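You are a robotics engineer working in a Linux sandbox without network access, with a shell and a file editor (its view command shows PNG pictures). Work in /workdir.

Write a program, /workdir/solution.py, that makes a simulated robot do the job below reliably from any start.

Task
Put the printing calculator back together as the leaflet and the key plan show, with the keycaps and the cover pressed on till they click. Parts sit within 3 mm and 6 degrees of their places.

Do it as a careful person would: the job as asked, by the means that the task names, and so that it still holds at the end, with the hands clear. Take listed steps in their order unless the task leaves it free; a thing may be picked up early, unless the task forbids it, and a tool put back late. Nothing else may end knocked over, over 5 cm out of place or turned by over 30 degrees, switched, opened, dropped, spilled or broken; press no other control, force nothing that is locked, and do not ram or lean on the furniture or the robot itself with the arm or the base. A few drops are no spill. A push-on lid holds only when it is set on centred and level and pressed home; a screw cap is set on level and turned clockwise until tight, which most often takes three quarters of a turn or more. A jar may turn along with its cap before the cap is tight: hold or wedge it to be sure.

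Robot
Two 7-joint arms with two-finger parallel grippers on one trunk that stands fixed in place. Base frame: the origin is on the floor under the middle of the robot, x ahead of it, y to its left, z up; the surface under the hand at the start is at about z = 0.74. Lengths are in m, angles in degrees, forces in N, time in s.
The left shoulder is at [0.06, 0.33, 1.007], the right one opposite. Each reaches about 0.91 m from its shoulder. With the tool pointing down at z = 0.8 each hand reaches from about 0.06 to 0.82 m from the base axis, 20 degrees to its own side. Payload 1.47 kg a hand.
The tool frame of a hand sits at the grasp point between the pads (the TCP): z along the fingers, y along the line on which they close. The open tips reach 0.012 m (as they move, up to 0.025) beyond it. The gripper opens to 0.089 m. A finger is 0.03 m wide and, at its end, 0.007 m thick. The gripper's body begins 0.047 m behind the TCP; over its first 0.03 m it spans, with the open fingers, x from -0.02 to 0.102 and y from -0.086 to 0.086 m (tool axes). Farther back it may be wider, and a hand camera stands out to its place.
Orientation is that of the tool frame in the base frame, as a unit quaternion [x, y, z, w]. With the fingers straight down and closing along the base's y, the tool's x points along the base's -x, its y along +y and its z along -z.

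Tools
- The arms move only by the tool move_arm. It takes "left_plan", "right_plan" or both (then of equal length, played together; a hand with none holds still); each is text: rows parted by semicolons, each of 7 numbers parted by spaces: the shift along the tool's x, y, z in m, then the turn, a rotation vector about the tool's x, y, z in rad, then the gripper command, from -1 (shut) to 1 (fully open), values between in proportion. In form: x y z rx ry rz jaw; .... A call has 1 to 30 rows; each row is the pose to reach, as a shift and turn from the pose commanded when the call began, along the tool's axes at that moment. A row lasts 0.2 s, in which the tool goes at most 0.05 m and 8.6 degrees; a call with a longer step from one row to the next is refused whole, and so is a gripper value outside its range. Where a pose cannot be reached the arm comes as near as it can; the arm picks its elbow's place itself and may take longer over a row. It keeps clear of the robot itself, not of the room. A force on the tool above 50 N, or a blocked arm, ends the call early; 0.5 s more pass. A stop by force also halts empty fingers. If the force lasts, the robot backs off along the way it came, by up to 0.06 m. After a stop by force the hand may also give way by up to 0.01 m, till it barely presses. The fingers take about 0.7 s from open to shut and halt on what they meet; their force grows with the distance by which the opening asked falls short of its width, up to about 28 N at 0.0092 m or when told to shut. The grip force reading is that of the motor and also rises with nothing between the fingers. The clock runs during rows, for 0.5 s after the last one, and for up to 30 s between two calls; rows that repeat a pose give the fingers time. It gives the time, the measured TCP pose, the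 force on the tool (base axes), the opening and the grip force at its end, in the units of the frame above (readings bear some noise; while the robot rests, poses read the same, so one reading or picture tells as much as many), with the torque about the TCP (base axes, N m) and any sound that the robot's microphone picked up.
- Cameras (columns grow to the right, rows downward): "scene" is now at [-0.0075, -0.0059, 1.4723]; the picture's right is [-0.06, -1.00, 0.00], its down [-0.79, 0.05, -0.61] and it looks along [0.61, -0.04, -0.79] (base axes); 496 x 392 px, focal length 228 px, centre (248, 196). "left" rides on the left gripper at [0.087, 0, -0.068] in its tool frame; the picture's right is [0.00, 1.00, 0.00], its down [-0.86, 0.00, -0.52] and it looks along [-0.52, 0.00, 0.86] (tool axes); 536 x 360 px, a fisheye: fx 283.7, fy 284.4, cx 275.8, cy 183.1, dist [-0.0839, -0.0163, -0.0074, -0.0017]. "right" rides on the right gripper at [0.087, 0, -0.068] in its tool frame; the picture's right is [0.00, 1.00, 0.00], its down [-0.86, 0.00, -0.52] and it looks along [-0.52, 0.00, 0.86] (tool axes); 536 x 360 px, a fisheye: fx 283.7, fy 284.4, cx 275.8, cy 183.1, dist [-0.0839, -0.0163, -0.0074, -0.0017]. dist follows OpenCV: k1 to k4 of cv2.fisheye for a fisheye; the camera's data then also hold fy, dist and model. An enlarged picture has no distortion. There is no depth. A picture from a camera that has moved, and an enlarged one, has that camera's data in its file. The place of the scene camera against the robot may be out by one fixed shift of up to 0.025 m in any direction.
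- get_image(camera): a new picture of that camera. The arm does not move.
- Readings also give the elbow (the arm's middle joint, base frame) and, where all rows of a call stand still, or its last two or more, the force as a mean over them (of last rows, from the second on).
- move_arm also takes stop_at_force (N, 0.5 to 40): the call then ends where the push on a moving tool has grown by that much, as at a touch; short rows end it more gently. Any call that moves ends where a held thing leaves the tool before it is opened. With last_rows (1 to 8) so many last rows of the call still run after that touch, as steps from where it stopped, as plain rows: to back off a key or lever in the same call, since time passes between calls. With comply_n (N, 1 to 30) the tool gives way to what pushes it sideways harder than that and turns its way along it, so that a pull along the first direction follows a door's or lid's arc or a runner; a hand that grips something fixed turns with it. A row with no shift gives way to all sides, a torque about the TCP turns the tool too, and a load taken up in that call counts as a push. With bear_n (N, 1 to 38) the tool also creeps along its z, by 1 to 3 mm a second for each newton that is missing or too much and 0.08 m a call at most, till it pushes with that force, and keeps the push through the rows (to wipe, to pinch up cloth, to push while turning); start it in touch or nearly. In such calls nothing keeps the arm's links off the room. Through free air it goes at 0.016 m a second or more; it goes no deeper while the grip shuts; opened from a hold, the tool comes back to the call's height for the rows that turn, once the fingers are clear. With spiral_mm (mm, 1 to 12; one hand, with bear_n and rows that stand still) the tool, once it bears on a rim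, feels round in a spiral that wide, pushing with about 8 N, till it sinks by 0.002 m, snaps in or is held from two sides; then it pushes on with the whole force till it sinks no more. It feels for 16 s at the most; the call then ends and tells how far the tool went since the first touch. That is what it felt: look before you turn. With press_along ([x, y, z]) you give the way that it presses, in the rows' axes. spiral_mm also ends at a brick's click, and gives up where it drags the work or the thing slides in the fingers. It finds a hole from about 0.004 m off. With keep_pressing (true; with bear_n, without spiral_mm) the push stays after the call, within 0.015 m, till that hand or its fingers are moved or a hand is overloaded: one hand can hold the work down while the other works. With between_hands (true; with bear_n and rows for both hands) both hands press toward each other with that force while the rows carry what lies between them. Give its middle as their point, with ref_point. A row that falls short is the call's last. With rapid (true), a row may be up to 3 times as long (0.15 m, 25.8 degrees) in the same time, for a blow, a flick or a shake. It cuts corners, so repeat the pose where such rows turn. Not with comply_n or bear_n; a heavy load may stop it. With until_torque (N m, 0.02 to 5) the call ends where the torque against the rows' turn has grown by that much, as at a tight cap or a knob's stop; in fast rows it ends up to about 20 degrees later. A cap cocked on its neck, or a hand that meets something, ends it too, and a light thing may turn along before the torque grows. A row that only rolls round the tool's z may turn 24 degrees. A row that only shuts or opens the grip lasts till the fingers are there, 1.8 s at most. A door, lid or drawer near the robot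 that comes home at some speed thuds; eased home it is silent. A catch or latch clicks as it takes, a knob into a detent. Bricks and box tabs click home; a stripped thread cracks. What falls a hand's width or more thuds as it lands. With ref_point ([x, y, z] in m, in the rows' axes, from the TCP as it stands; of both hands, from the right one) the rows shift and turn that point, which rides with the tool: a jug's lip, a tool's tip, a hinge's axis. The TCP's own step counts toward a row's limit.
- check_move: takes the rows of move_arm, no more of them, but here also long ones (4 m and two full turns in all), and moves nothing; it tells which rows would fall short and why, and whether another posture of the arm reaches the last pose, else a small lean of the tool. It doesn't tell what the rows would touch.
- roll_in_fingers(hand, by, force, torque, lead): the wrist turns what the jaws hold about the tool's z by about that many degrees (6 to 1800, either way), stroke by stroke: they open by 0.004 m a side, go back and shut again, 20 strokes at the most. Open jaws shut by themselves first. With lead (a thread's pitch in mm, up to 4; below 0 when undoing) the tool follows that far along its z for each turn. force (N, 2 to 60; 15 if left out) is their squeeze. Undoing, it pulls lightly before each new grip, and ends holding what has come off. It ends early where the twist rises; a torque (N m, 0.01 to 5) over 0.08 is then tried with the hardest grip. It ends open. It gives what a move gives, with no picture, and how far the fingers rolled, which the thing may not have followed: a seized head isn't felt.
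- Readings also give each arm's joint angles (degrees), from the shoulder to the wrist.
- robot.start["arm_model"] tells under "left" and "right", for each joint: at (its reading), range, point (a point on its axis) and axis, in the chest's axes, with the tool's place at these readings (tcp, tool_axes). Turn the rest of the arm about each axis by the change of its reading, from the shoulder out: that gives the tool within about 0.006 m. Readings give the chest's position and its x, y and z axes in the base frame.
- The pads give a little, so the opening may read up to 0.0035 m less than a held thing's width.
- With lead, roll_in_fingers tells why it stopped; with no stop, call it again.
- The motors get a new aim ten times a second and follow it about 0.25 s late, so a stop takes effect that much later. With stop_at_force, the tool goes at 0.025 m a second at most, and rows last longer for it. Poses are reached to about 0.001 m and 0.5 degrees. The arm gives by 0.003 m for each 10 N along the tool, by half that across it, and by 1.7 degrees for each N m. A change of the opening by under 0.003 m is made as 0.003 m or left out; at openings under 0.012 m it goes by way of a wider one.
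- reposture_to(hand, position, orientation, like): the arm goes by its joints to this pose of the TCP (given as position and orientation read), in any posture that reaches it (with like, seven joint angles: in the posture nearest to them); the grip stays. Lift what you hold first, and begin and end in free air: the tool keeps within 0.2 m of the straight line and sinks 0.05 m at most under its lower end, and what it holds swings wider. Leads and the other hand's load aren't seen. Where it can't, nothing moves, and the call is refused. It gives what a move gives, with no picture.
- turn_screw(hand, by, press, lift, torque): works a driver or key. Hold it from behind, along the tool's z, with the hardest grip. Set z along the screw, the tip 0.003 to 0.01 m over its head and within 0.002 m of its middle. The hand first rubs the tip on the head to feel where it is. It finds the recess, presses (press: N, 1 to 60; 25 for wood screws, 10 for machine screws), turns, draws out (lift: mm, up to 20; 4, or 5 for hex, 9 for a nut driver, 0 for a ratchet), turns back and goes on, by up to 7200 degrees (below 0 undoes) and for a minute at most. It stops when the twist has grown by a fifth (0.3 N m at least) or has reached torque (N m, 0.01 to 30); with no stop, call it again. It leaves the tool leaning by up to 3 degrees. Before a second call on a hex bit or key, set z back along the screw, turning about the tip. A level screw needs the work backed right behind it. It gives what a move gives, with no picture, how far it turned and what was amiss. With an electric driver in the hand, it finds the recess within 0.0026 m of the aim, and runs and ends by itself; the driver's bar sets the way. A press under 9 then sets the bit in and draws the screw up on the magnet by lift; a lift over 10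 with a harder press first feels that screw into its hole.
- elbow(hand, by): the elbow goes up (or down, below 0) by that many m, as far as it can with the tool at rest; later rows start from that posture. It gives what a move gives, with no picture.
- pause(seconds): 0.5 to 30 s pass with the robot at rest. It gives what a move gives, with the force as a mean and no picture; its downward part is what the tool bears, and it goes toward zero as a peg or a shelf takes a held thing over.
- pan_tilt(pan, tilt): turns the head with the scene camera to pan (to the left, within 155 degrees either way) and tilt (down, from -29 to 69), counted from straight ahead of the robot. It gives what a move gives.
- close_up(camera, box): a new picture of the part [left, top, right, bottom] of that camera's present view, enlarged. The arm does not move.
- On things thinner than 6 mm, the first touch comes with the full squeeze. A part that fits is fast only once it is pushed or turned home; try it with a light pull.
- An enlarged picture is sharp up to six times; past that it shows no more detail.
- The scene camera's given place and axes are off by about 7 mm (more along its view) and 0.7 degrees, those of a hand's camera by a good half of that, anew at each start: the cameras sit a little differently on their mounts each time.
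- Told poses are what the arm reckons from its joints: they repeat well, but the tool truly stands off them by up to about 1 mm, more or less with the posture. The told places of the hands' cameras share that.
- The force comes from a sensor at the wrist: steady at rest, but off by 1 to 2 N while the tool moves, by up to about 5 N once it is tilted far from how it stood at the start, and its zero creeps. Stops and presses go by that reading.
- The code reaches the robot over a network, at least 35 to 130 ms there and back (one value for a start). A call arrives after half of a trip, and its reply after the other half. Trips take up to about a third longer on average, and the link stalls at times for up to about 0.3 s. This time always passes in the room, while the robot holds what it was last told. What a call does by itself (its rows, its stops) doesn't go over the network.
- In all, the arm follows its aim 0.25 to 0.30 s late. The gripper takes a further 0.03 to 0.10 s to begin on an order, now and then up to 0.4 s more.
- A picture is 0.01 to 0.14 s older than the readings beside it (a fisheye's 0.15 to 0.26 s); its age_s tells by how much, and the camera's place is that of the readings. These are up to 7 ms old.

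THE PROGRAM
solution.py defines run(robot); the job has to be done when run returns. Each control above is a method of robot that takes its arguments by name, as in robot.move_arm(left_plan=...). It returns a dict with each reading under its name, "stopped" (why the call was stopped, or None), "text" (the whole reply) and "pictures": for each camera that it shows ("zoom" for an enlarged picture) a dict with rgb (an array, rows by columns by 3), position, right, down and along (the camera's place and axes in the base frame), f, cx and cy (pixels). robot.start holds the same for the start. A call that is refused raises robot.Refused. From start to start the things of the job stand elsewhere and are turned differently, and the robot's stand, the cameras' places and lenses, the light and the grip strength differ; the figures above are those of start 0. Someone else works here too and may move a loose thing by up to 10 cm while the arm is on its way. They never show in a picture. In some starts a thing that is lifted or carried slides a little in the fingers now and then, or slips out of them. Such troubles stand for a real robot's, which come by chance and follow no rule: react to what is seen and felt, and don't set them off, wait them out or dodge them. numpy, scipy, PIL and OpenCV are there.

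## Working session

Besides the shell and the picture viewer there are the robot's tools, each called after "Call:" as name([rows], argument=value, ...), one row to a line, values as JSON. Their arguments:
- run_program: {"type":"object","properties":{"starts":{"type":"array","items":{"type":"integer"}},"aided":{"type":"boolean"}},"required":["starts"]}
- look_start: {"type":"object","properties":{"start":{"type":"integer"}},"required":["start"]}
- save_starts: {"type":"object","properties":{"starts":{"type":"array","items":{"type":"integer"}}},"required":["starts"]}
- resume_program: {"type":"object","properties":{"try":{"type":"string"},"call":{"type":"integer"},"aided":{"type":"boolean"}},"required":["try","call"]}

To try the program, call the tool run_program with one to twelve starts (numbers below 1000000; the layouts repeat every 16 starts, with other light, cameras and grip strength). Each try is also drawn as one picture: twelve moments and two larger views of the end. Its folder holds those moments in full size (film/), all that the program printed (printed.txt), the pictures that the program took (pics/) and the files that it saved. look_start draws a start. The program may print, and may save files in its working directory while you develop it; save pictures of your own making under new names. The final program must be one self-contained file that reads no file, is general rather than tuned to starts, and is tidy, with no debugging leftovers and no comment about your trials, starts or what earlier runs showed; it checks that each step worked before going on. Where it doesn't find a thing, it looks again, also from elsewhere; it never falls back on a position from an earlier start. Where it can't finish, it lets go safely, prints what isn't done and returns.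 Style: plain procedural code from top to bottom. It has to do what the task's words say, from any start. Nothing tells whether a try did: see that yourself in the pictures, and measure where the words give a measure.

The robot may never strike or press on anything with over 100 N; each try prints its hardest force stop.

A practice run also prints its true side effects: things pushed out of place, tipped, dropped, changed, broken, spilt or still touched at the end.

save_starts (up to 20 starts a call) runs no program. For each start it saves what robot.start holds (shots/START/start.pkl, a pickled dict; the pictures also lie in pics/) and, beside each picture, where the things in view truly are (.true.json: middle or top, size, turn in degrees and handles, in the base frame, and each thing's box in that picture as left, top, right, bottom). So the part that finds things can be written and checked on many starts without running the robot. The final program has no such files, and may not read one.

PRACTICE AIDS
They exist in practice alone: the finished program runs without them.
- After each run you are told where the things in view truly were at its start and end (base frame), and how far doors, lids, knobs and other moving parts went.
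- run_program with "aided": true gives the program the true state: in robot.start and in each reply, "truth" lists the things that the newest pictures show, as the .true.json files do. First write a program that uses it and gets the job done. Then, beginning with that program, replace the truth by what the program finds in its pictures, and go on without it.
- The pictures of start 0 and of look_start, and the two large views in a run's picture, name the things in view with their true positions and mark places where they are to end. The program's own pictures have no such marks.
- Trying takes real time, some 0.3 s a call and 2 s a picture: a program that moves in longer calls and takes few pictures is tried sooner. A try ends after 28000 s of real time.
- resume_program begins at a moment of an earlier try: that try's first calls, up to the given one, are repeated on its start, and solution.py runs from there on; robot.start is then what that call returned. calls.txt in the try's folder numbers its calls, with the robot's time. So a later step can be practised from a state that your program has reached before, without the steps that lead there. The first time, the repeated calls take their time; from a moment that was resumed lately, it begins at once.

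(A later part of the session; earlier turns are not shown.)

```bash
cd /workdir && cat src/a_geo.py src/b_arm.py src/c_cam.py
```

```text
"""Reassembles the printing calculator: platen, cartridge, cover, roll, then the keycaps row by row.

Lengths are in millimetres and angles in degrees; poses are 4 x 4 matrices in the base frame.
"""
from functools import cache
from itertools import product
from types import SimpleNamespace

import cv2
import numpy as np
from numpy.linalg import inv, norm
from scipy.optimize import least_squares
from scipy.spatial.transform import Rotation

TABLE = 740.0
HANDS = ("left", "right")
SIDE = {"left": 1, "right": -1}
OTHER = {"left": "right", "right": "left"}


# ---------------------------------------------------------------- poses

def frame(position=(0, 0, 0), rotation=np.eye(3)):
    pose = np.eye(4)
    pose[:3, :3], pose[:3, 3] = rotation, position
    return pose


def shift(x=0.0, y=0.0, z=0.0):
    return frame((x, y, z))


def turn(axis, angle):
    return frame(rotation=Rotation.from_euler(axis, angle, degrees=True).as_matrix())


def twist(six):
    return frame(six[:3], Rotation.from_rotvec(np.radians(six[3:])).as_matrix())


def untwist(pose):
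    return np.r_[pose[:3, 3], np.degrees(Rotation.from_matrix(pose[:3, :3]).as_rotvec())]


def apply(pose, points):
    return np.asarray(points, float) @ pose[:3, :3].T + pose[:3, 3]


def blend(a, b, part):
    return a @ twist(untwist(inv(a) @ b) * part)


def apart(a, b):
    """Distance and angle between two poses."""
    six = untwist(inv(a) @ b)
    return norm(six[:3]), norm(six[3:])


def unit(vector):
    return np.asarray(vector, float) / norm(vector)


def heading(pose):
    return np.degrees(np.arctan2(pose[1, 0], pose[0, 0]))


def on_table(x, y, yaw=0.0):
    return shift(x, y, TABLE) @ turn("z", yaw)


# ---------------------------------------------------------------- moving the arms

UPPER_ARM, FOREARM, WRIST_BEHIND, WRIST_BESIDE = 297.7, 351.2, 247.0, 76.0
SHOULDER_CRANK, ELBOW_CRANK = 10.2, 22.95
MOST_STRETCH, MOST_SPIN = 641.0, 158.0
FULL_GAP = 89.0
TRAVEL_HEIGHT = TABLE + 160
DOWN = np.array([0.0, 0.0, -1.0])


def tool_pose(job, hand):
    rotation = Rotation.from_quat(job.reading[hand + "_orientation"]).as_matrix()
    return frame(np.array(job.reading[hand + "_position"]) * 1000, rotation)


def finger_gap(job, hand):
    return job.reading[hand + "_finger_gap"] * 1000


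def tip_length(gap):
    """How far the fingertips reach beyond the TCP at this opening."""
    return np.sqrt(50.3 ** 2 - ((gap - 21) / 2) ** 2) - 25.2


def wrist(job, hand, poses):
    """Distance from shoulder to wrist, and angle of the last joint, for each tool pose."""
    out = poses[..., :3, 3] - WRIST_BEHIND * poses[..., :3, 2] - job.shoulder[hand]
    x, y, z = np.einsum("...i,...ij->j...", out, poses[..., :3, :3])
    return np.hypot(np.hypot(x, y) - WRIST_BESIDE, z), np.degrees(np.arctan2(y, x))


def reaches(job, hand, poses):
    stretch, spin = wrist(job, hand, poses)
    return (200 < stretch) & (stretch < MOST_STRETCH) & (abs(spin) < MOST_SPIN)


def tool_at(job, hand, position, pointing, spin):
    """The tool pose with this position, direction of the fingers and angle of the last joint."""
    z = unit(pointing)
    y = unit(np.cross(z, position - WRIST_BEHIND * z - job.shoulder[hand]))
    return frame(position, np.c_[np.cross(y, z), y, z]) @ turn("z", -spin)


def corner_angle(a, b, opposite):
    return np.degrees(np.arccos(np.clip((a * a + b * b - opposite ** 2) / (2 * a * b), -1, 1)))


def posture(job, hand, pose):
    """Joint angles near those that reach the pose with the elbow up and the wrist not flipped."""
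    stretch, spin = wrist(job, hand, pose)
    x, y, z = apply(pose @ turn("z", spin), (-WRIST_BESIDE, 0, -WRIST_BEHIND)) - job.shoulder[hand]
    bearing, rise, lean = np.degrees(np.arctan2((y, z, pose[:2, 2] @ unit((x, y))), (x, np.hypot(x, y), -pose[2, 2])))
    shoulder = 90 - rise - corner_angle(UPPER_ARM, stretch, FOREARM) - SHOULDER_CRANK
    elbow = corner_angle(UPPER_ARM, FOREARM, stretch) - ELBOW_CRANK
    return [-SIDE[hand] * bearing, shoulder, 0, 180 - elbow, 0, elbow - shoulder - lean, SIDE[hand] * spin]


def swing(job, hand, poses):
    """Takes the tool to the last of the poses by the arm's joints, or through all of them if that is refused."""
    goal = poses[-1]
    try:
        job.reading = job.robot.reposture_to(
            hand=hand, position=(goal[:3, 3] / 1000).tolist(), like=[float(v) for v in posture(job, hand, goal)],
            orientation=Rotation.from_matrix(goal[:3, :3]).as_quat().tolist())
    except job.robot.Refused as refusal:
        P("   REFUSED", refusal, goal[:3, 3], np.round(posture(job, hand, goal)), job.reading[hand + "_joint angles"])  # DBG
        return follow(job, hand, poses)
    job.aim[hand] = tool_pose(job, hand) if job.reading["stopped"] else goal
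    if VERBOSE: P("   swing", hand[0], job.reading["time"], goal[:3, 3], np.round(posture(job, hand, goal)), np.round(job.reading[hand + "_joint angles"]), apart(goal, tool_pose(job, hand)))  # DBG
    return not job.reading["stopped"]


def follow(job, hand, poses, gap=None, pace=40.0, **options):
    """Moves the tool through the poses on straight lines; tells whether it arrived."""
    if gap is not None:
        job.gap[hand] = gap
    jaw = job.gap[hand] / FULL_GAP * 2 - 1
    steps, last = [], job.aim[hand]
    for pose in poses:
        distance, angle = apart(last, pose)
        count = int(max(distance / pace, angle / 8)) + 1
        steps += [blend(last, pose, (i + 1) / count) for i in range(count)]
        last = pose
    steps += [last] * 2
    for first in range(0, len(steps), 21):
        batch = steps[first:first + 21]
        rows = [untwist(inv(job.aim[hand]) @ step) for step in batch]
        plan = "; ".join(" ".join(f"{v:.5f}" for v in (*row[:3] / 1000, *np.radians(row[3:]), jaw)) for row in rows)
        job.reading = job.robot.move_arm(**{hand + "_plan": plan}, **options)
        job.heard += str(job.reading.get("heard", ""))
        if job.reading["stopped"] or "out of reach" in job.reading["text"]:
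            job.aim[hand] = tool_pose(job, hand)
            return False
        job.aim[hand] = batch[-1]
    return True


# ---------------------------------------------------------------- pictures

WOOD = np.array([150.0, 103.0, 58.0])


def camera_pose(picture):
    axes = Rotation.from_matrix(np.c_[picture["right"], picture["down"], picture["along"]]).as_matrix()
    return frame(np.array(picture["position"]) * 1000, axes)


def lens_pixels(lens, points):
    """Where points, given in the camera's frame, lie in its whole picture."""
    x, y, z = points.T
    aside = np.hypot(x, y) + 1e-9
    angle = np.arctan2(aside, z)
    bent = angle * np.polyval(np.r_[lens["dist"][::-1], 1], angle ** 2) if "dist" in lens else np.tan(angle)
    return np.c_[x, y] * (lens["f"] * bent / aside)[:, None] + (lens["cx"], lens["cy"])


def close_up(job, camera, points):
    """An enlarged picture that holds the points, with the camera's pose and the blocks of the gripper in front of it."""
    lens = job.lens[camera]
    told = tool_pose(job, camera) @ job.seat[camera] if camera in HANDS else camera_pose(lens)
    seen = apply(inv(told @ job.mount[camera]), points)
    seen[:, 2] = np.maximum(seen[:, 2], norm(seen[:, :2], axis=1) / 0.9)
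    spots = lens_pixels(lens, seen)
    size = np.array(lens["rgb"].shape[1::-1])
    low, high = np.clip(spots.min(0), 0, size), np.clip(spots.max(0), 0, size)
    half = np.clip(high - low, size[0] / 6, size) / 2
    middle = np.clip((low + high) / 2, half, size - half)
    reply = job.robot.close_up(camera=camera, box=[int(v) for v in np.r_[middle - half, middle + half]])
    picture = reply["pictures"]["zoom"]
    return SimpleNamespace(told=camera_pose(picture), pose=camera_pose(picture) @ job.mount[camera], f=picture["f"],
                           centre=np.array([picture["cx"], picture["cy"]]),
                           image=cv2.GaussianBlur(picture["rgb"].astype(np.float32), (0, 0), 0.8),
                           gripper=own_gripper(job, camera) if camera in HANDS else [])


def pixels(view, points, pose=np.eye(4)):
    seen = apply(inv(view.pose) @ pose, points)
    return seen[..., :2] / np.maximum(seen[..., 2:], 1) * view.f + view.centre


def sample(image, spots):
    count = spots.size // 2
    sheet = np.resize((spots - 0.5).astype(np.float32), (count // 512 + 1, 512, 2))
    values = cv2.remap(image, sheet, None, cv2.INTER_LINEAR, borderMode=cv2.BORDER_REPLICATE)
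    return values.reshape(-1, *image.shape[2:])[:count].reshape(spots.shape[:-1] + image.shape[2:])


def top_view(views, low, high, height, grain):
    """The views, all taken from one point, redrawn as one that looks straight down.

    It covers the rectangle from low to high at the given height, with grain mm to a pixel.
    """
    eye = views[0].pose[:3, 3]
    x, y = np.meshgrid(np.arange(low[0], high[0], grain) + grain / 2, np.arange(high[1], low[1], -grain) - grain / 2)
    ground = np.stack([x, y, np.full_like(x, height)], -1)
    image, best = np.zeros(x.shape + (3,), np.float32), np.zeros(x.shape)
    for view in views:
        spots = pixels(view, ground)
        inside = np.minimum(spots, view.image.shape[1::-1] - spots).min(-1)
        blur = 0.4 * grain * view.f / norm(eye - ground[len(x) // 2, len(x[0]) // 2])
        better = inside > best
        image[better] = sample(cv2.GaussianBlur(view.image, (0, 0), blur), spots)[better]
        best[better] = inside[better]
    return SimpleNamespace(pose=shift(*eye) @ turn("x", 180), f=(eye[2] - height) / grain, image=image, seen=best > 0,
                           centre=np.array([eye[0] - low[0], high[1] - eye[1]]) / grain, ground=ground,
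                           gripper=views[0].gripper, colours=colour_maps(image))
```

```bash
cd /workdir && cat src/d_models.py src/e_see.py
```

```text
# ---------------------------------------------------------------- what the things look like

LIGHTER, DARKER = (1, 1, 1), (-1, -1, -1)
STEMS = {key: (x, y) for row, y in zip(("7 8 9", "4 5 6", "1 2 3", "0 00 ."), (-22.4, -49.4, -76.4, -103.4))
         for key, x in zip(row.split(), (-58, -31, -4))}

# Outlines of the legends as x,y in steps of 0.0504 mm, the ink on the left; a slash parts two outlines.
LEGENDS = {
    "0": "-5,92 11,90 21,77 26,42 23,-10 14,-30 -1,-35 -14,-31 -24,-17 -28,17 -26,68 -17,87 / -8,119 -34,112 -51,91 "
         "-60,56 -61,10 -54,-23 -41,-47 -20,-60 8,-62 32,-53 49,-30 58,3 59,47 53,81 40,104 20,117",
    "00": "54,78 68,72 74,45 72,-4 58,-19 39,-13 33,14 34,57 40,73 / -54,78 -41,72 -35,50 -36,4 -42,-13 -56,-18 -70,-11 "
          "-75,15 -74,58 -67,73 / 46,98 26,90 12,69 8,33 11,-2 21,-24 36,-35 56,-38 75,-33 89,-19 97,4 99,39 95,66 "
          "85,85 70,96 / -59,98 -78,93 -91,79 -99,56 -100,22 -96,-4 -87,-24 -72,-35 -50,-38 -31,-31 -17,-15 -10,8 -9,43 "
          "-15,70 -25,87 -38,95",
    ".": "4,36 -22,28 -36,8 -37,-12 -27,-30 -9,-41 9,-41 29,-29 40,-4 29,23",
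    "1": "22,119 -12,119 -56,89 -56,63 -17,87 -13,84 -13,-32 -16,-36 -57,-36 -57,-61 63,-61 63,-36 25,-36 22,-31",
    "2": "-39,111 -56,93 -63,70 -30,67 -18,89 2,93 19,85 22,64 13,47 -44,-5 -63,-33 -63,-59 59,-59 59,-33 -20,-32 "
         "-21,-23 45,34 57,63 53,92 38,110 13,119 -16,119",
    "3": "-18,118 -42,109 -57,92 -62,73 -30,71 -20,88 -2,93 15,88 22,75 20,57 8,46 -20,43 -20,19 12,15 25,2 25,-17 "
         "17,-30 0,-34 -20,-30 -33,-9 -63,-12 -64,-18 -55,-39 -35,-55 -9,-61 23,-59 48,-46 61,-19 56,13 26,32 51,50 "
         "57,77 50,98 34,112 12,119",
    "4": "13,86 12,1 -37,1 -40,6 / 6,119 -69,2 -70,-20 -68,-24 12,-24 13,-60 41,-61 45,-58 45,-25 69,-23 69,0 45,2 "
         "45,119",
    "5": "-52,119 -54,116 -60,21 -28,20 -11,32 8,32 23,19 28,-3 21,-24 5,-34 -19,-32 -33,-13 -65,-16 -61,-31 -48,-48 "
         "-26,-59 6,-61 30,-55 48,-42 59,-24 62,0 59,24 47,45 27,57 1,60 -26,50 -23,90 -19,94 51,94 51,119",
    "6": "-6,28 18,24 27,2 23,-24 6,-36 -15,-31 -27,-8 -24,16 / -3,120 -29,112 -49,91 -60,60 -62,15 -57,-18 -43,-43 "
         "-23,-57 2,-61 28,-57 48,-43 58,-21 60,7 52,32 32,50 1,54 -29,38 -25,70 -11,90 10,93 26,76 55,80 46,102 "
         "28,116",
    "7": "59,119 -62,119 -62,91 21,91 24,87 -16,22 -33,-24 -37,-60 -3,-61 11,8 59,93",
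    "8": "-14,22 11,22 26,8 26,-21 14,-36 -10,-37 -27,-25 -28,5 / -13,95 7,96 20,86 23,63 14,48 -9,46 -23,57 -24,82 / "
         "-21,118 -47,106 -60,83 -56,55 -33,34 -57,17 -64,-9 -58,-36 -40,-53 -14,-61 16,-60 42,-51 58,-31 62,-4 54,19 "
         "31,35 51,51 58,74 52,98 36,112 13,119",
    "9": "-5,94 16,86 25,59 18,37 -2,28 -21,35 -30,57 -25,83 / -9,120 -34,114 -51,101 -61,81 -63,51 -53,23 -32,6 -3,4 "
         "27,20 21,-15 7,-32 -15,-34 -30,-16 -60,-20 -50,-43 -32,-57 -2,-62 27,-54 46,-33 57,-1 59,45 53,80 40,104 "
         "19,117",
}


def block(x0, x1, y0, y1, z0, z1):
    return np.array([[x, y, z] for x in (x0, x1) for y in (y0, y1) for z in (z0, z1)], float)


def box(size, centre=(0, 0, 0)):
    return block(-1, 1, -1, 1, -1, 1) * size / 2 + centre


def grid(xs, ys, z):
    return np.array([[x, y, z] for x in xs for y in ys], float)


def rounded(size, radius, centre=(0, 0, 0)):
    a, b = np.meshgrid(*[np.linspace(0, np.pi / 2, 5)] * 2)
    corner = np.stack([np.cos(a) * np.cos(b), np.sin(a) * np.cos(b), np.sin(b)], -1).reshape(-1, 3) * radius
    return np.vstack([(corner + np.array(size) / 2 - radius) * sign for sign in box(2)]) + centre


def disc(radius, z=0.0, count=48):
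    angle = np.linspace(0, 2 * np.pi, count, endpoint=False)
    return np.c_[radius * np.cos(angle), radius * np.sin(angle), np.full(count, z)]


def cylinder(x0, x1, radius):
    return np.vstack([disc(radius, x0), disc(radius, x1)])[:, ::-1]


def rim(x, y, z):
    """Points along the four sides of a rectangle."""
    along = np.linspace(-0.8, 0.8, 5)
    return np.vstack([grid(along * x, (-y, y), z), grid((-x, x), along * y, z)])


def edge(points, step=None, weight=1.0, flat=False, behind=()):
    """An outline to be matched: that of the points' hull, or the flat polygon itself.

    step is its change of colour, and behind lists the blocks of the same thing that may hide it.
    """
    return SimpleNamespace(points=np.asarray(points, float), step=step, weight=weight, flat=flat, behind=behind)


def legend_outlines(key):
    outlines = [np.array([point.split(",") for point in text.split()], float) * 0.0504 for text in LEGENDS[key].split("/")]
    return [np.c_[points[::-1], np.full(len(points), 7.7)] for points in outlines]


RED_BAR = edge(block(-4.06, 4.06, -5.83, -4.62, 7.7, 7.7), (0, -1, -1))
CAP_BODY = np.vstack([rounded((18, 18, 15), 2.1), block(-7.2, 7.2, -7.2, 7.2, 7.7, 7.7)])
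COVER_BODY = np.vstack([rounded((150, 56, 28.6), 2.6), block(-75, 75, -28, 28, -14.3, -14.3)])

# A part has its origin in its middle, the calculator and the wooden rest have it on the table.
# looks: points on the thing, with the colours that they show.
# holds: for each way to grip it, the heading of the pads, its width between them, their depth and their shift.
# rim, free: how far above its seat it first meets the calculator, and where it may be let go.
# clear: the share of its outlines that shows when it is between the fingers.
KINDS = {
    "platen": SimpleNamespace(
        size=np.array([85, 16, 16]), period=180, grain=2.0, rim=15, free=0, clear=0.64, round=True, clicks=False,
        looks=[("black slate", grid(np.linspace(-30, 30, 9), (-4, 0, 4), 0)),
               ("white grey slate", grid((-39, -36, 36, 39), [0], 0))],
        edges=[edge(cylinder(-32.3, 32.3, 8), DARKER), edge(cylinder(32.3, 42.5, 3), None, 0.5, behind=[box((63, 14, 14))]),
               edge(cylinder(-42.5, -32.3, 3), None, 0.5, behind=[box((63, 14, 14))])],
        holds=[(0, 16, depth, along) for depth in (13, 10.5) for along in (0, -12, 12)]),
    "cartridge": SimpleNamespace(
        size=np.array([26, 30, 22.2]), period=180, grain=1.5, rim=8, free=0, clear=0.8, round=False, clicks=False,
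        looks=[("purple", rim(10.5, 12.5, 11))],
        edges=[edge(rounded((26, 30, 22.2), 1.1)), edge(disc(7, 11.2), LIGHTER, behind=[box((24, 28, 20.4))])],
        holds=[(yaw, width, 11, along) for along in (0, -8, 8) for yaw, width in ((0, 30), (90, 26))]),
    "cover": SimpleNamespace(
        size=np.array([150, 56, 28.6]), period=360, grain=3.0, rim=5.5, free=1.5, clear=0.75, round=False, clicks=True,
        looks=[("slate black", grid(np.linspace(-70, 70, 7), (-10, 3, 23), 14)),
               ("red wood", grid(np.linspace(-60, 60, 7), [-19], 14))],
        edges=[edge(COVER_BODY), edge(block(-68, 68, -22, -16, 14.4, 14.4), (1, 0.2, -0.3)),
               edge(block(-56, 8, 12, 17, 14.4, 14.4), DARKER)],
        holds=[(0, 56, depth, along) for depth in (11, 7) for along in (0, -20, 20)]),
    "roll": SimpleNamespace(
        size=np.array([57, 48, 48]), period=180, grain=2.5, rim=18, free=0, clear=0.72, round=True, clicks=False,
        looks=[("white grey", np.vstack([rim(25, 20, 0), grid((-25, 0, 25), [0], 21), grid((-25, 25), [0], -15)]))],
        edges=[edge(cylinder(-28.5, 28.5, 24), (-0.3, 0.2, 1))],
        holds=[(90, 57, 27, 0), (0, 48, 30, 0)]),
    "cap": SimpleNamespace(
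        size=np.array([18, 18, 15]), period=90, grain=1.5, rim=10.5, free=7.2, clear=0.88, round=False, clicks=True,
        looks=[("white grey", rim(7, 7, 7))],
        edges=[edge(CAP_BODY, (0.2, 0.5, 1))],
        holds=[(yaw, 18, depth, along) for depth in (10, 6.5) for along in (0, -8, 8) for yaw in (0, 90)]),
    "holder": SimpleNamespace(
        size=np.array([33.2, 37.2, 8]), period=360, round=False, holds=[(0, 37.2, 6.5, 0), (90, 33.2, 6.5, 0)]),
    "calculator": SimpleNamespace(
        size=np.array([170, 244, 0]), period=360, grain=5.0,
        looks=[("black slate", grid((-72, -44, -17, 15), (-36, -63, -90), 36)),
               ("grey", grid((25, 50, 75), (70, 90, 110), 30)), ("blue", grid((33, 60), (-72, -90, -108), 39)),
               ("red", grid([33], (-22, -49), 39)), ("wood", rim(97, 133, 15))]),
    "rest": SimpleNamespace(
        size=np.array([200, 60, 0]), period=360, grain=2.5,
        looks=[("shade", grid((-75, -25), (-10, 10), 5)), ("shade", grid((32, 50, 68), (-21.5, 21.5), 4)),
               ("wood", rim(92, 24, 4))]),
}

# Where each part belongs on the calculator, in the order of the leaflet.
SEATS = {"platen": shift(-24, 30, 43.6), "cartridge": shift(44.1, 30, 41.1), "cover": shift(0, 30, 45),
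         "roll": shift(-24, 92, 54), **{key: shift(x, y, 40) for key, (x, y) in STEMS.items()}}

# The ways in which a cap or the cartridge may lie after a fall.
FALLS = [turn("x", 180), turn("x", 90), turn("x", -90), turn("y", 90), turn("y", -90)]

FUNCTION_KEYS = [((33, -22.4), 18, (1, 0.4, 0)), ((60, -22.4), 18, LIGHTER), ((33, -49.4), 18, (1, 0, 0)),
                 ((60, -49.4), 18, LIGHTER), ((33, -89.9), 45, (0, 0.4, 1)), ((60, -89.9), 45, (0, 0.4, 1))]
CALCULATOR_EDGES = [edge(block(-75.05, 76.08, -117.3, -8.16, 30.2, 30.2), DARKER),
                    edge(block(29.3, 36.1, -48, -44.8, 46.1, 46.1), LIGHTER)]
CALCULATOR_EDGES += [edge(rounded((18, length, 15), 2.1, (*at, 38.5)), step, 0.4) for at, length, step in FUNCTION_KEYS]
BAY = edge(block(-69.1, 69.1, 6.07, 53.92, 30.3, 30.3), DARKER)
STEM = np.vstack([grid((-a, a), (-b, b), z) for a, b, z in
                  ((2, 2, 43), (3, 2, 42), (2, 3, 42), (3, 2, 34), (2, 3, 34), (2, 2, 33))])
CASE, HOLDER = block(-85, 85, -122, 120, 0, 30), shift(44.1, 30, 34)
CALCULATOR_BLOCKS = [CASE, block(9, 15, 21, 39, 30, 50.6), block(-63, -57, 21, 39, 30, 50.6),
                     block(-58, 10, 70, 114, 30, 48), apply(HOLDER, box(KINDS["holder"].size))]
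CALCULATOR_BLOCKS += [box((18, length, 16), (*at, 38)) for at, length, _ in FUNCTION_KEYS]
CALCULATOR_BLOCKS += [box((6, 6, 13), (*at, 36.5)) for at in STEMS.values()]
REST_BLOCKS = [block(-100, 100, -30, 30, 0, 4)] + [box((5, 5, 10), at) for at in grid((-75, -25), (-10, 10), 5)]
REST_BLOCKS += [box((50, 5, 10), at) for at in grid([50], (-21.5, 21.5), 5)]


def kind_of(name):
    return KINDS["cap" if name in STEMS else name]


def edges_of(name):
    """The outlines by which a part that is known by name is measured."""
    if name in STEMS:
        return [RED_BAR] + [edge(points, DARKER, flat=True) for points in legend_outlines(name)]
    return [edge(KINDS[name].edges[0].points)] if name == "roll" else KINDS[name].edges


def size_in(name, pose):
    """The part's extent along the axes in which its pose is given."""
    return abs(pose[:3, :3]) @ kind_of(name).size


def tumbled(name, pose):
    return not kind_of(name).round and pose[2, 2] < 0.7


def lying(name, place, yaw, fall=np.eye(4)):
    """The pose of the part on the table at this place, after it has fallen over so."""
    return on_table(*place[:2], yaw) @ shift(z=size_in(name, fall)[2] / 2) @ fall


# ---------------------------------------------------------------- finding things in pictures

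PALETTE = {"wood": (145, 100, 56), "white": (205, 185, 145), "grey": (112, 118, 105), "slate": (65, 68, 64),
           "black": (38, 35, 29), "purple": (85, 42, 85), "red": (190, 75, 32), "blue": (42, 70, 118)}


def tones(rgb):
    r, g, b = np.moveaxis(np.log(np.asarray(rgb, np.float32) + 8), -1, 0)
    return np.stack([g / 0.3, (b - r) / 0.17, (g - (r + b) / 2) / 0.15], -1)


def colour_maps(image):
    """For each colour of the palette, how much each pixel shows it, with the table's wood as the white balance."""
    lit = image[::3, ::3][image[::3, ::3, 0] > 25]
    wood = WOOD
    if len(lit):
        warmth = tones(lit)[:, 1]
        wood = np.median(lit[warmth < np.percentile(warmth, 15) + 0.7], axis=0)
    seen = tones(image * (WOOD / wood))
    likeness = {name: (1 + ((seen - tones(rgb)) ** 2).sum(-1) / 4) ** -3 for name, rgb in PALETTE.items()}
    total = sum(likeness.values())
    return {name: value / total for name, value in {**likeness, "ground": likeness["wood"]}.items()}


def covered(view, blocks):
    """The pixels that the blocks cover."""
    mask = np.zeros(view.image.shape[:2], np.uint8)
    for pose, corners in blocks:
        cv2.fillConvexPoly(mask, cv2.convexHull(pixels(view, corners, pose).astype(np.int32)), 1)
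    return mask > 0


def clutter_maps(job, view, name):
    """Colour maps for a part that may lie on anything: known parts are blanked, and all other colours are ground."""
    known = [(job.calculator @ SEATS[other], box(kind_of(other).size)) for other in job.fitted if other != "cover"]
    unknown = ~covered(view, known + loose_blocks(job, but=name) + view.gripper)
    maps = {colour: picture * unknown * (colour != "grey") for colour, picture in colour_maps(view.image).items()}
    return {**maps, "ground": 1 - sum(maps[colour] for colour in kind_of(name).looks[0][0].split())}


def shows(view, picture, points):
    """The values of a map of the view at these points; 0 outside it."""
    spots = pixels(view, points)
    return sample(picture, spots) * ((spots > 0) & (spots < picture.shape[::-1])).all(-1)


def spot(views, name, places, lifts=(0,), most=1):
    """The likeliest poses, with their scores, of a thing of this kind near one of the places (x, y).

    lifts are the heights above the table at which it may lie.
    """
    kind = kind_of(name)
    x, y, z = kind.size / 2
    centres = np.vstack([np.c_[places, np.full(len(places), TABLE + lift + z)] for lift in lifts])
    if name != "rest":
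        centres = centres[shows(views[0], views[0].colours["wood"], centres) < 0.8]
    if not len(centres):
        return []
    yaws = np.arange(0, kind.period, min(7.5, 200 * kind.grain / norm(kind.size[:2])))
    scores = np.zeros((len(yaws), len(centres)))
    for view in views:
        looks = [(sum(view.colours[colour] for colour in colours.split()), points) for colours, points in kind.looks]
        for score, yaw in zip(scores, yaws):
            shares = [shows(view, picture, centres[:, None] + apply(turn("z", yaw), points)).mean(1) for picture, points in looks]
            if z:
                around = [apply(turn("z", yaw), rim(x + 2 * kind.grain, y + 2 * kind.grain, at)) for at in (-z, z)]
                shares.append(shows(view, view.colours["ground"], centres[:, None, None] + around).max(1).mean(1))
            score += np.prod(np.add(shares, 0.05), axis=0) / len(views)
    found = []
    while len(found) < most and scores.max() > 0.1:
        i, j = np.unravel_index(scores.argmax(), scores.shape)
        found.append((scores[i, j], shift(*centres[j]) @ turn("z", yaws[i])))
        scores[:, norm(centres - centres[j], axis=1) < max(1.9 * y, x)] = 0
    return found


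def places_near(centre, radius, grain):
    steps = np.arange(-radius, radius + 0.1, grain)
    return grid(centre[0] + steps, centre[1] + steps, 0)[:, :2]


def hidden(eye, points, blocks):
    """Which points lie behind one of the blocks, each given as its pose and its corners."""
    behind = np.zeros(len(points), bool)
    for pose, corners in blocks:
        start, end = apply(inv(pose), points), apply(inv(pose), eye)
        low, high = (corners.min(0) - 0.6 - start) / (end - start), (corners.max(0) + 0.6 - start) / (end - start)
        enter, leave = np.minimum(low, high).max(1), np.maximum(low, high).min(1)
        behind |= (enter < leave) & (enter > 0) & (enter < 1)
    return behind


def outline(view, pose, shape):
    """Points along the outline of a shape as the view shows it, and the outward directions in the picture."""
    spots = pixels(view, shape.points, pose)
    order = np.arange(len(spots)) if shape.flat else cv2.convexHull(spots.astype(np.float32), returnPoints=False).ravel()
    order = np.r_[order, order[0]]
    sides = np.diff(spots[order], axis=0)
    lengths = norm(sides, axis=1) + 1e-9
    run = np.r_[0, np.cumsum(lengths)]
    at = np.arange(2, run[-1], max(4, run[-1] / 400))
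    side = np.searchsorted(run, at) - 1
    part = ((at - run[side]) / lengths[side])[:, None]
    points = shape.points[order[side]] * (1 - part) + shape.points[order[side + 1]] * part
    return points, np.c_[sides[side, 1], -sides[side, 0]] / lengths[side, None]


def find_edges(view, pose, shapes, reach, blocks):
    """For points on the shapes' outlines, the strongest fitting edge within reach in the picture."""
    found = []
    for shape in shapes:
        points, outward = outline(view, pose, shape)
        spots = pixels(view, points, pose)
        scale = view.f / np.maximum(apply(inv(view.pose) @ pose, points)[:, 2], 10)
        span = np.maximum(reach * scale, 2.5)[:, None]
        keep = ((spots > span) & (spots < view.image.shape[1::-1] - span)).all(1)
        in_front = [*blocks, *view.gripper, *((pose, own) for own in shape.behind)]
        keep[keep] = ~hidden(view.pose[:3, 3], apply(pose, points[keep]), in_front)
        if not keep.any():
            continue
        points, outward, spots, scale, span = points[keep], outward[keep], spots[keep], scale[keep], span[keep]
        across = np.linspace(-1, 1, int(np.clip(4 * span.max(), 11, 161)) | 1)
        offsets = span * across
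        profile = sample(view.image, spots[:, None] + offsets[..., None] * outward[:, None])
        slope = np.gradient(profile, axis=1) / (span[..., None] * (across[1] - across[0]))
        strength = norm(slope, axis=2) if shape.step is None else -slope @ unit(shape.step)
        best = (strength * (1 - 0.4 * across ** 2)).argmax(1)[:, None]
        peak = np.take_along_axis(strength, best, 1)
        share = np.clip(strength - 0.6 * peak, 0, None) * (abs(offsets - np.take_along_axis(offsets, best, 1)) < 2) + 1e-9
        at = spots + outward * ((share * offsets).sum(1) / share.sum(1))[:, None]
        clear = (peak[:, 0] > 2) & (best[:, 0] > 0) & (best[:, 0] < len(across) - 1)
        found.append((points, at, outward, shape.weight * clear * np.clip(peak[:, 0] / 12, 0.2, 1), scale))
    return [np.concatenate(column) for column in zip(*found)]


def misses(sightings, pose):
    """By how many pixels the outlines' points lie outside the edges that were found for them."""
    return np.concatenate([((pixels(view, points, pose) - at) * outward).sum(1) for view, points, at, outward, *_ in sightings])


def fit(views, pose, shapes, sigma, reaches, blocks=()):
    """Refines a pose till the shapes' outlines lie on the views' edges; also gives the share of them that does.

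    sigma tells how far the pose may be off, along and about its own axes.
    """
    prior, trust = pose, np.array(sigma, float) ** -2
    for reach in reaches:
        sightings = [(view, *found) for view in views if (found := find_edges(view, pose, shapes, reach, blocks))]
        if sum(np.count_nonzero(weight) for *_, weight, _ in sightings) < 8:
            return pose, 0.0
        weight, scale = np.hstack([sighting[4:] for sighting in sightings])
        for tolerance in (0.5, 0.5, 0.2, 0.2, 0.2):
            miss = misses(sightings, pose)
            slope = np.stack([misses(sightings, pose @ twist(step)) - miss for step in np.eye(6) * 0.01], 1) / 0.01
            noise = np.maximum(reach * scale * tolerance, 0.7)
            count = weight / (1 + (miss / noise) ** 2) ** 2 / noise ** 2 / 10
            pull = slope.T @ (count * miss) + trust * untwist(inv(prior) @ pose)
            pose = pose @ twist(-np.linalg.solve(slope.T @ (count[:, None] * slope) + np.diag(trust), pull))
    return pose, np.mean((weight > 0) & (abs(miss) < np.maximum(1.2, 0.3 * scale)))


def face_picture(outlines):
    ink = np.zeros((280, 280), np.uint8)
    cv2.fillPoly(ink, [np.round(points[:, :2] * 20 + 139.5).astype(np.int32) for points in outlines], 255)
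    return cv2.GaussianBlur(cv2.resize(ink, (56, 56), interpolation=cv2.INTER_AREA).astype(np.float32), (0, 0), 1)


FACES = {key: face_picture(legend_outlines(key) + [RED_BAR.points[[0, 2, 6, 4]]]) for key in LEGENDS}
FACES["socket"] = face_picture([box(6.5)[[0, 2, 6, 4]]])


def facing(view, pose):
    """How squarely the view sees the top of the part in this pose: from 1 to -1, where it sees the underside."""
    return unit(view.pose[:3, 3] - pose[:3, 3]) @ pose[:3, 2]


def read_key(view, pose):
    """The likeness, the legend (or "socket") and the full pose of the cap whose outline fits this pose."""
    if facing(view, pose) < 0:
        pose = pose @ turn("x", 180)
    steps = np.arange(-7.375, 7.5, 0.25)
    label = np.stack(np.broadcast_arrays(steps, steps[:, None], 7.7), -1)
    readings = []
    for yaw in (0, 90, 180, 270):
        ink = -sample(view.image, pixels(view, label, pose @ turn("z", yaw)))[..., 1]
        readings += [(cv2.matchTemplate(ink, picture, cv2.TM_CCOEFF_NORMED).max(), key, yaw) for key, picture in FACES.items()]
    likeness, key, yaw = max(readings)
    if DEBUG: DEBUG.append(sorted(readings)[-2:])  # DBG
    return likeness, key, pose @ turn("z", yaw) @ turn("x", 180 * (key == "socket"))


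def fit_calculator(job, view, pose, sigma, reaches, blocks=()):
    """Fits the calculator, with the cover and the caps that are on it by now."""
    shapes = CALCULATOR_EDGES + [edge(STEM + (x, y, 0), LIGHTER) for key, (x, y) in STEMS.items() if key not in job.fitted]
    shapes += [] if "cover" in job.fitted else [BAY]
    for name in job.fitted:
        marks = edges_of(name) if name in STEMS else edges_of(name)[1:] if name == "cover" else []
        shapes += [edge(apply(SEATS[name], shape.points), shape.step, 0.3, shape.flat) for shape in marks]
    own = [(pose @ inv(job.calculator) @ at, corners) for at, corners in calculator_blocks(job)]
    return fit([view], pose, shapes, sigma, reaches, own + list(blocks))


def find_calculator(job, view, places):
    """The calculator's pose, if the view shows it standing near one of the places."""
    best, best_share = None, 0.6
    for _, guess in spot([view], "calculator", places):
        for start in sorted(places_near((0, 0), 20, 10), key=norm):
            pose, share = fit_calculator(job, view, guess @ shift(*start), (10, 10, 10, 0.7, 0.7, 3), (7, 4, 2, 1, 0.6))
            if share > best_share:
                best, best_share = pose, share
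            if share > 0.8:
                break
    P("   calculator found", best_share)  # DBG
    return best
```

```bash
cd /workdir && cat src/f_room.py src/g_plan.py src/h_survey.py
```

```text
# ---------------------------------------------------------------- room for the gripper

BOARD_HEIGHT, BOARD_SLOPE = 280.0, 0.6
GRIPPER_BODY = [block(-26, 26, -54, 54, -85, -47), block(26, 106, -17, 17, -100, -58), block(-58, 50, -54, 54, -250, -85)]


def finger_blocks(gap):
    tip, face = tip_length(gap), gap / 2
    finger = [block(-13, 13, face, face + 8, tip - 3, tip), block(-16, 16, face, face + 8, tip - 42, tip - 3),
              block(-8.5, 8.5, face + 8, face + 15, tip - 42, tip - 8),
              block(-10, 10, face, face + 35, tip - 62, tip - 46), block(-10, 10, face, face + 53, tip - 80, tip - 62)]
    return finger + [corners * (1, -1, 1) for corners in finger]


def lattice(corners, step):
    sides = [np.linspace(low, high, int((high - low) / step) + 2) for low, high in zip(corners.min(0), corners.max(0))]
    return np.array(list(product(*sides)))


@cache
def gripper_points(gap):
    return np.vstack([lattice(corners, 5 if corners[:, 2].max() > 0 else 12) for corners in finger_blocks(gap)]
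                     + [lattice(corners, 30) for corners in GRIPPER_BODY])


def own_gripper(job, hand):
    return [(tool_pose(job, hand), corners) for corners in finger_blocks(finger_gap(job, hand)) + GRIPPER_BODY[:1]]


def calculator_blocks(job):
    return ([(job.calculator, corners) for corners in CALCULATOR_BLOCKS]
            + [(job.calculator @ SEATS[name], box(kind_of(name).size)) for name in job.fitted])


def rest_blocks(job):
    return [] if job.rest is None else [(job.rest, corners) for corners in REST_BLOCKS]


def loose_blocks(job, but=None):
    return [(pose, box(kind_of(name).size)) for name, pose in job.loose.items() if name != but]


def obstacles(job, but=None):
    return calculator_blocks(job) + rest_blocks(job) + loose_blocks(job, but)


def distances(points, blocks):
    """How far each point is from the nearest of the blocks, each given as its pose and its corners."""
    nearest = np.full(len(points), np.inf)
    for pose, corners in blocks:
        local = (points - pose[:3, 3]) @ pose[:3, :3]
        outside = np.maximum(np.maximum(corners.min(0) - local, local - corners.max(0)), 0)
        nearest = np.minimum(nearest, (outside ** 2).sum(1))
    return np.sqrt(nearest)


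def board_distances(job, points):
    """How far each point is from the leaflet and the key plan, which lean back."""
    height = points[:, 2] - TABLE
    feet = points - np.outer(height, (BOARD_SLOPE, 0, 1))
    return np.where(height < BOARD_HEIGHT, sample(job.map.to_boards, pixels(job.map, feet)), np.inf)


def room(job, tool, gap, blocks):
    """The gripper's least distance from the table, the boards and the blocks."""
    points = apply(tool, gripper_points(gap))
    low = points[points[:, 2] < TABLE + 90]
    return min(points[:, 2].min() - TABLE, board_distances(job, points).min() - 5, distances(low, blocks).min(initial=99))


# ---------------------------------------------------------------- going from place to place

def drawn_in(job, hand, pose):
    """The pose, drawn toward the shoulder as far as the arm's reach and the boards demand."""
    step = shift(*unit((job.shoulder[hand] - pose[:3, 3])[:2]) * 4)
    for _ in range(40):
        clear = job.map is None or board_distances(job, apply(pose, gripper_points(FULL_GAP))).min() > 15
        if clear and wrist(job, hand, pose)[0] < MOST_STRETCH:
            break
        pose = step @ pose
    return pose


def way_up(job, hand, pose):
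    poses = [pose]
    while poses[-1][2, 3] < TRAVEL_HEIGHT - 1:
        poses.append(drawn_in(job, hand, shift(z=min(30, TRAVEL_HEIGHT - poses[-1][2, 3])) @ poses[-1]))
    return poses


def travel(job, hand, goal, gap=None):
    """Takes the tool over everything on the table to the goal, turning the way its last joint allows."""
    up, down = way_up(job, hand, job.aim[hand]), way_up(job, hand, goal)[::-1]
    a, b = up[-1], down[0]
    joint = job.reading[hand + "_joint angles"][6] * SIDE[hand]
    spin_a = joint + (wrist(job, hand, a)[1] - joint + 180) % 360 - 180
    spin_b = wrist(job, hand, b)[1]
    count = int(max(apart(a, b)[0] / 38, (abs(spin_b - spin_a) + apart(a, b)[0] / 8) / 7)) + 1
    across = [tool_at(job, hand, (a + t * (b - a))[:3, 3], (a + t * (b - a))[:3, 2], spin_a + t * (spin_b - spin_a))
              for t in np.arange(1, count) / count]
    across = [drawn_in(job, hand, pose) for pose in across] + [b]
    legs = np.array_split(np.array(across), min(int(apart(a, b)[0] / 320) + 1, len(across)))
    return ((len(up) == 1 or follow(job, hand, up[1:])) and all(swing(job, hand, leg) for leg in legs)
            and follow(job, hand, down, gap, pace=30))


def park(job, hand):
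    """Takes the hand out of the way of the other one and of the scene camera."""
    place = np.array([230, 580 * SIDE[hand], TABLE + 270])
    if norm(job.aim[hand][:3, 3] - place) > 10:
        spin = np.clip(job.reading[hand + "_joint angles"][6] * SIDE[hand], -90, 90)
        travel(job, hand, tool_at(job, hand, place, DOWN, spin))


def go(job, hand, goal, gap=None):
    park(job, OTHER[hand])
    return travel(job, hand, goal, gap)


# ---------------------------------------------------------------- choosing grips

OPENING, HOVER = 8, 45.0
PITCHES = (0, 10, -10, 20, -20, 30, -30, 40, -40, 50, -50)


def tool_on(yaw, pitch, gap, spare):
    """The tool pose whose fingers end level with the origin, pitched about the line on which they close.

    The lower corner of pitched pads lies spare mm beyond the origin.
    """
    pose = turn("z", yaw) @ turn("y", 180 + pitch)
    side = np.sign(-pitch)
    corner = apply(pose, (13 * side, 0, tip_length(gap) - 3))
    return shift(*np.r_[unit(pose[:2, 0]) * side * spare, 3] - corner) @ pose


@cache
def grips_of(name):
    """The ways to hold a part: the tool's pose in the part's frame, the width between the pads, and a cost."""
    kind, grips = kind_of(name), []
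    for (yaw, width, depth, along), flip, pitch in product(kind.holds, (0, 180), PITCHES):
        run = abs(apply(turn("z", yaw), kind.size)[0])
        pose = turn("z", yaw) @ shift(along, 0, kind.size[2] / 2 - depth) @ tool_on(flip, pitch, width, min(13, run / 4))
        grips.append(SimpleNamespace(pose=pose, width=width, cost=abs(along) / 15 + abs(depth - kind.holds[0][2]) / 4))
    return grips


@cache
def corner_grips(name):
    """Grips across a corner of the part, by which it can be turned from one face onto the next."""
    grips = []
    for yaw, over, flip, pitch in product(range(0, 360, 90), (0, 180), (0, 180), (35, 55)):
        axes = turn("z", yaw) @ turn("x", over)
        size = size_in(name, inv(axes))
        tool = turn("y", 180 + pitch) @ turn("z", flip)
        x, _, z = 4.2 - size / 2 - apply(tool, grid((-13, 13), [0], tip_length(size[1]) - 3)).min(0)
        grips.append(SimpleNamespace(pose=axes @ shift(x, 0, z) @ tool, width=size[1], cost=0))
    return grips


def strain(job, hand, tools):
    """How awkward each pose is for this arm; infinite where it, or the hover above it, is out of reach."""
    stretch, spin = wrist(job, hand, tools)
    lean = np.degrees(np.arccos(np.clip(-tools[..., 2, 2], -1, 1)))
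    across = np.maximum(-SIDE[hand] * tools[..., 1, 3], 0)
    cost = (lean / 10 + 4 * np.maximum(-tools[..., 2, 0], 0) + (spin / 130) ** 2 + np.maximum(stretch - 610, 0) / 30
            + (across / 150) ** 2)
    return np.where(reaches(job, hand, tools) & reaches(job, hand, shift(z=HOVER) @ tools) & (lean < 68), cost, np.inf)


def cramp(job, tool, gap, blocks):
    """How tight it is round the gripper; infinite where it would touch something."""
    space = room(job, tool, gap, blocks)
    return np.inf if space < 0.5 else max(4 - space, 0) / 2


def alike(name, pose):
    """The poses in which the part lies just as it does in this one."""
    rolls = (0, 15, -15) if kind_of(name).round else (0,)
    turns = (0,) if name in STEMS else range(0, 360, kind_of(name).period)
    return [pose @ turn("z", yaw) @ turn("x", roll) for yaw in turns for roll in rolls]


def plan(job, name, start, goal):
    """The easiest way to carry a part from the start to the goal; None if there is none."""
    grips = corner_grips(name) if tumbled(name, start) or tumbled(name, goal) else grips_of(name)
    poses = [np.array(alike(name, end)) for end in (start, goal)]
    tools = [np.array([options @ grip.pose for grip in grips]) for options in poses]
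    costs = np.array([strain(job, hand, tools[0])[:, :, None] + strain(job, hand, tools[1])[:, None] for hand in HANDS])
    costs += [[[[grip.cost + 2 * job.failed.count((hand, id(grip)))]] for grip in grips] for hand in HANDS]
    blocks = obstacles(job, but=name)
    tightness = cache(lambda end, g, i: cramp(job, tools[end][g, i], grips[g].width + OPENING, blocks))
    best, best_cost = None, np.inf
    for h, g, i, j in zip(*np.unravel_index(costs.argsort(None), costs.shape)):
        cost = costs[h, g, i, j]
        for end, option in enumerate((i, j)):
            if cost < best_cost:
                cost += tightness(end, g, option)
        if cost < best_cost:
            best_cost = cost
            best = SimpleNamespace(cost=cost, name=name, hand=HANDS[h], grip=grips[g], start=poses[0][i], goal=poses[1][j])
    return best


def way_to_seat(job, name, start):
    return plan(job, name, start, job.calculator @ shift(z=kind_of(name).free) @ SEATS[name])


def free_places(job, name, keep_clear):
    """A few places on the table with room for the part and for the gripper round it, the handiest first."""
    size = kind_of(name).size
    places = grid(range(300, 701, 20), range(-480, 481, 20), TABLE + size[2] / 2)
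    borders = np.minimum(shows(job.map, job.map.to_edge, places), shows(job.map, job.map.to_boards, places))
    space = np.minimum(distances(places, obstacles(job, but=name) + keep_clear), borders - 30) - norm(size[:2]) / 2
    costs = np.maximum(45 - space, 0) / 8 + norm(places[:, :2] - (480, 0), axis=1) / 100
    costs[space < 15] = np.inf
    chosen = []
    while len(chosen) < 5 and costs.min() < np.inf:
        chosen.append(places[costs.argmin()])
        costs[norm(places - chosen[-1], axis=1) < 90] = np.inf
    return chosen


def cost_of(way):
    return way.cost if way else np.inf


def way_aside(job, name, keep_clear=(), falls=(np.eye(4),), onward=lambda pose: 0):
    """The easiest way to a free place on the table, counting what onward gives as the cost of going on from there."""
    best, best_cost = None, np.inf
    turns = range(0, 360 if name in STEMS else kind_of(name).period, 45)
    for (rank, place), fall, yaw in product(enumerate(free_places(job, name, list(keep_clear))), falls, turns):
        goal = lying(name, place, heading(job.loose[name]) + yaw, fall)
        way = plan(job, name, job.loose[name], goal)
        cost = cost_of(way) + rank / 2
        if cost < best_cost:
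            cost += onward(goal)
        if cost < best_cost:
            best, best_cost = way, cost
    return best


def way_upright(job, name):
    """A way to lay a fallen part upright, or else onto a side from which it can be."""
    def onward(pose):
        return min(cost_of(plan(job, name, pose, lying(name, pose[:3, 3], yaw))) for yaw in range(0, 360, 45))

    return way_aside(job, name) or way_aside(job, name, falls=FALLS[1:], onward=onward)


# ---------------------------------------------------------------- the table as the scene camera shows it

MAP_LOW, MAP_HIGH, FARTHEST = (220, -680), (1040, 620), 950


def distance_map(mask):
    return cv2.distanceTransform((~mask).astype(np.uint8), cv2.DIST_L2, 5)


def grown(mask, by):
    return distance_map(mask) <= by


def shrunk(mask, by):
    return distance_map(~mask) > by


def places_in(view, mask, name):
    kind = kind_of(name)
    axes = [np.arange(low, high, kind.grain) for low, high in zip(MAP_LOW, MAP_HIGH)]
    centres = np.stack(np.meshgrid(*axes, TABLE + kind.size[2] / 2), -1).reshape(-1, 3)
    return centres[shows(view, mask.astype(np.float32), centres) > 0.5, :2]


def picture_table(job, pan=0):
    for hand in HANDS:
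        park(job, hand)
    job.robot.pan_tilt(pan=pan, tilt=52)
    job.lens["scene"] = job.robot.get_image(camera="scene")["pictures"]["scene"]
    return [close_up(job, "scene", block(x0, x1, y, y + 440, TABLE, TABLE + 50))
            for x0, x1 in ((240, 580), (580, 1020)) for y in (-670, -250, 170)]


def find_rest(top, taken):
    """The pose of the wooden rest, which shows by the shaded sides of its pegs and rails; None if it doesn't."""
    green = top.image[..., 1]
    shade = np.clip((cv2.medianBlur(green.astype(np.uint8), 15) / (green + 1) - 1.03) / 0.1, 0, 1)
    shade *= ~grown(shrunk(taken, 4), 12) & (top.to_edge > 25) & (top.ground[..., 0] < FARTHEST)
    top.colours["shade"] = cv2.GaussianBlur(shade.astype(np.float32), (0, 0), 1.5)
    busy = cv2.GaussianBlur(top.colours["shade"], (0, 0), 35)
    found = spot([top], "rest", places_in(top, busy > 0.35 * busy.max(), "rest"))
    P("   rest", found and found[0][0])  # DBG
    return found[0][1] if found and found[0][0] > 0.15 else None


def map_table(job, tiles):
    """Notes where the table, the calculator, the boards and the rest are; tells whether the calculator shows."""
    top = top_view(tiles, MAP_LOW, MAP_HIGH, TABLE, 1.0)
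    wood = (top.colours["wood"] > 0.5) & top.seen
    bare = top.ground[shrunk(wood, 12)]
    table = grown(covered(top, [(np.eye(4), np.vstack([bare, bare * (0, 1, 1) + (MAP_HIGH[0], 0, 0)]))]), 12)
    top.to_edge = distance_map(~table)
    solid = table & ~wood
    pose = find_calculator(job, top, places_in(top, grown(cv2.blur(top.colours["blue"], (9, 9)) > 0.6, 120), "calculator"))
    if pose is None:
        return False
    job.calculator = pose
    solid &= ~grown(covered(top, calculator_blocks(job)), 3)
    core = grown(shrunk(table & ~grown(shrunk(~solid, 7), 7), 48), 48)
    boards = shrunk(core, 25) | grown(core, 25) & solid & (top.colours["slate"] < 0.3)
    top.to_boards = distance_map(boards)
    top.islands = solid & ~boards & (top.to_edge > 8) & (top.ground[..., 0] < FARTHEST)
    rest = find_rest(top, solid | ~table | covered(top, calculator_blocks(job)))
    job.map, job.rest = top, job.rest if rest is None else rest
    return True


def leads_in(view, mask, names):
    """Where loose parts of these kinds seem to lie within the mask: a list of kinds and poses."""
    leads = []
    for name in names:
        for score, pose in spot([view], name, places_in(view, mask, name), most=14 if name == "cap" else 1):
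            if score > 0.45:
                leads.append((name, pose))
                mask = mask & ~covered(view, [(pose, box(kind_of(name).size + 4))])
    return leads
```

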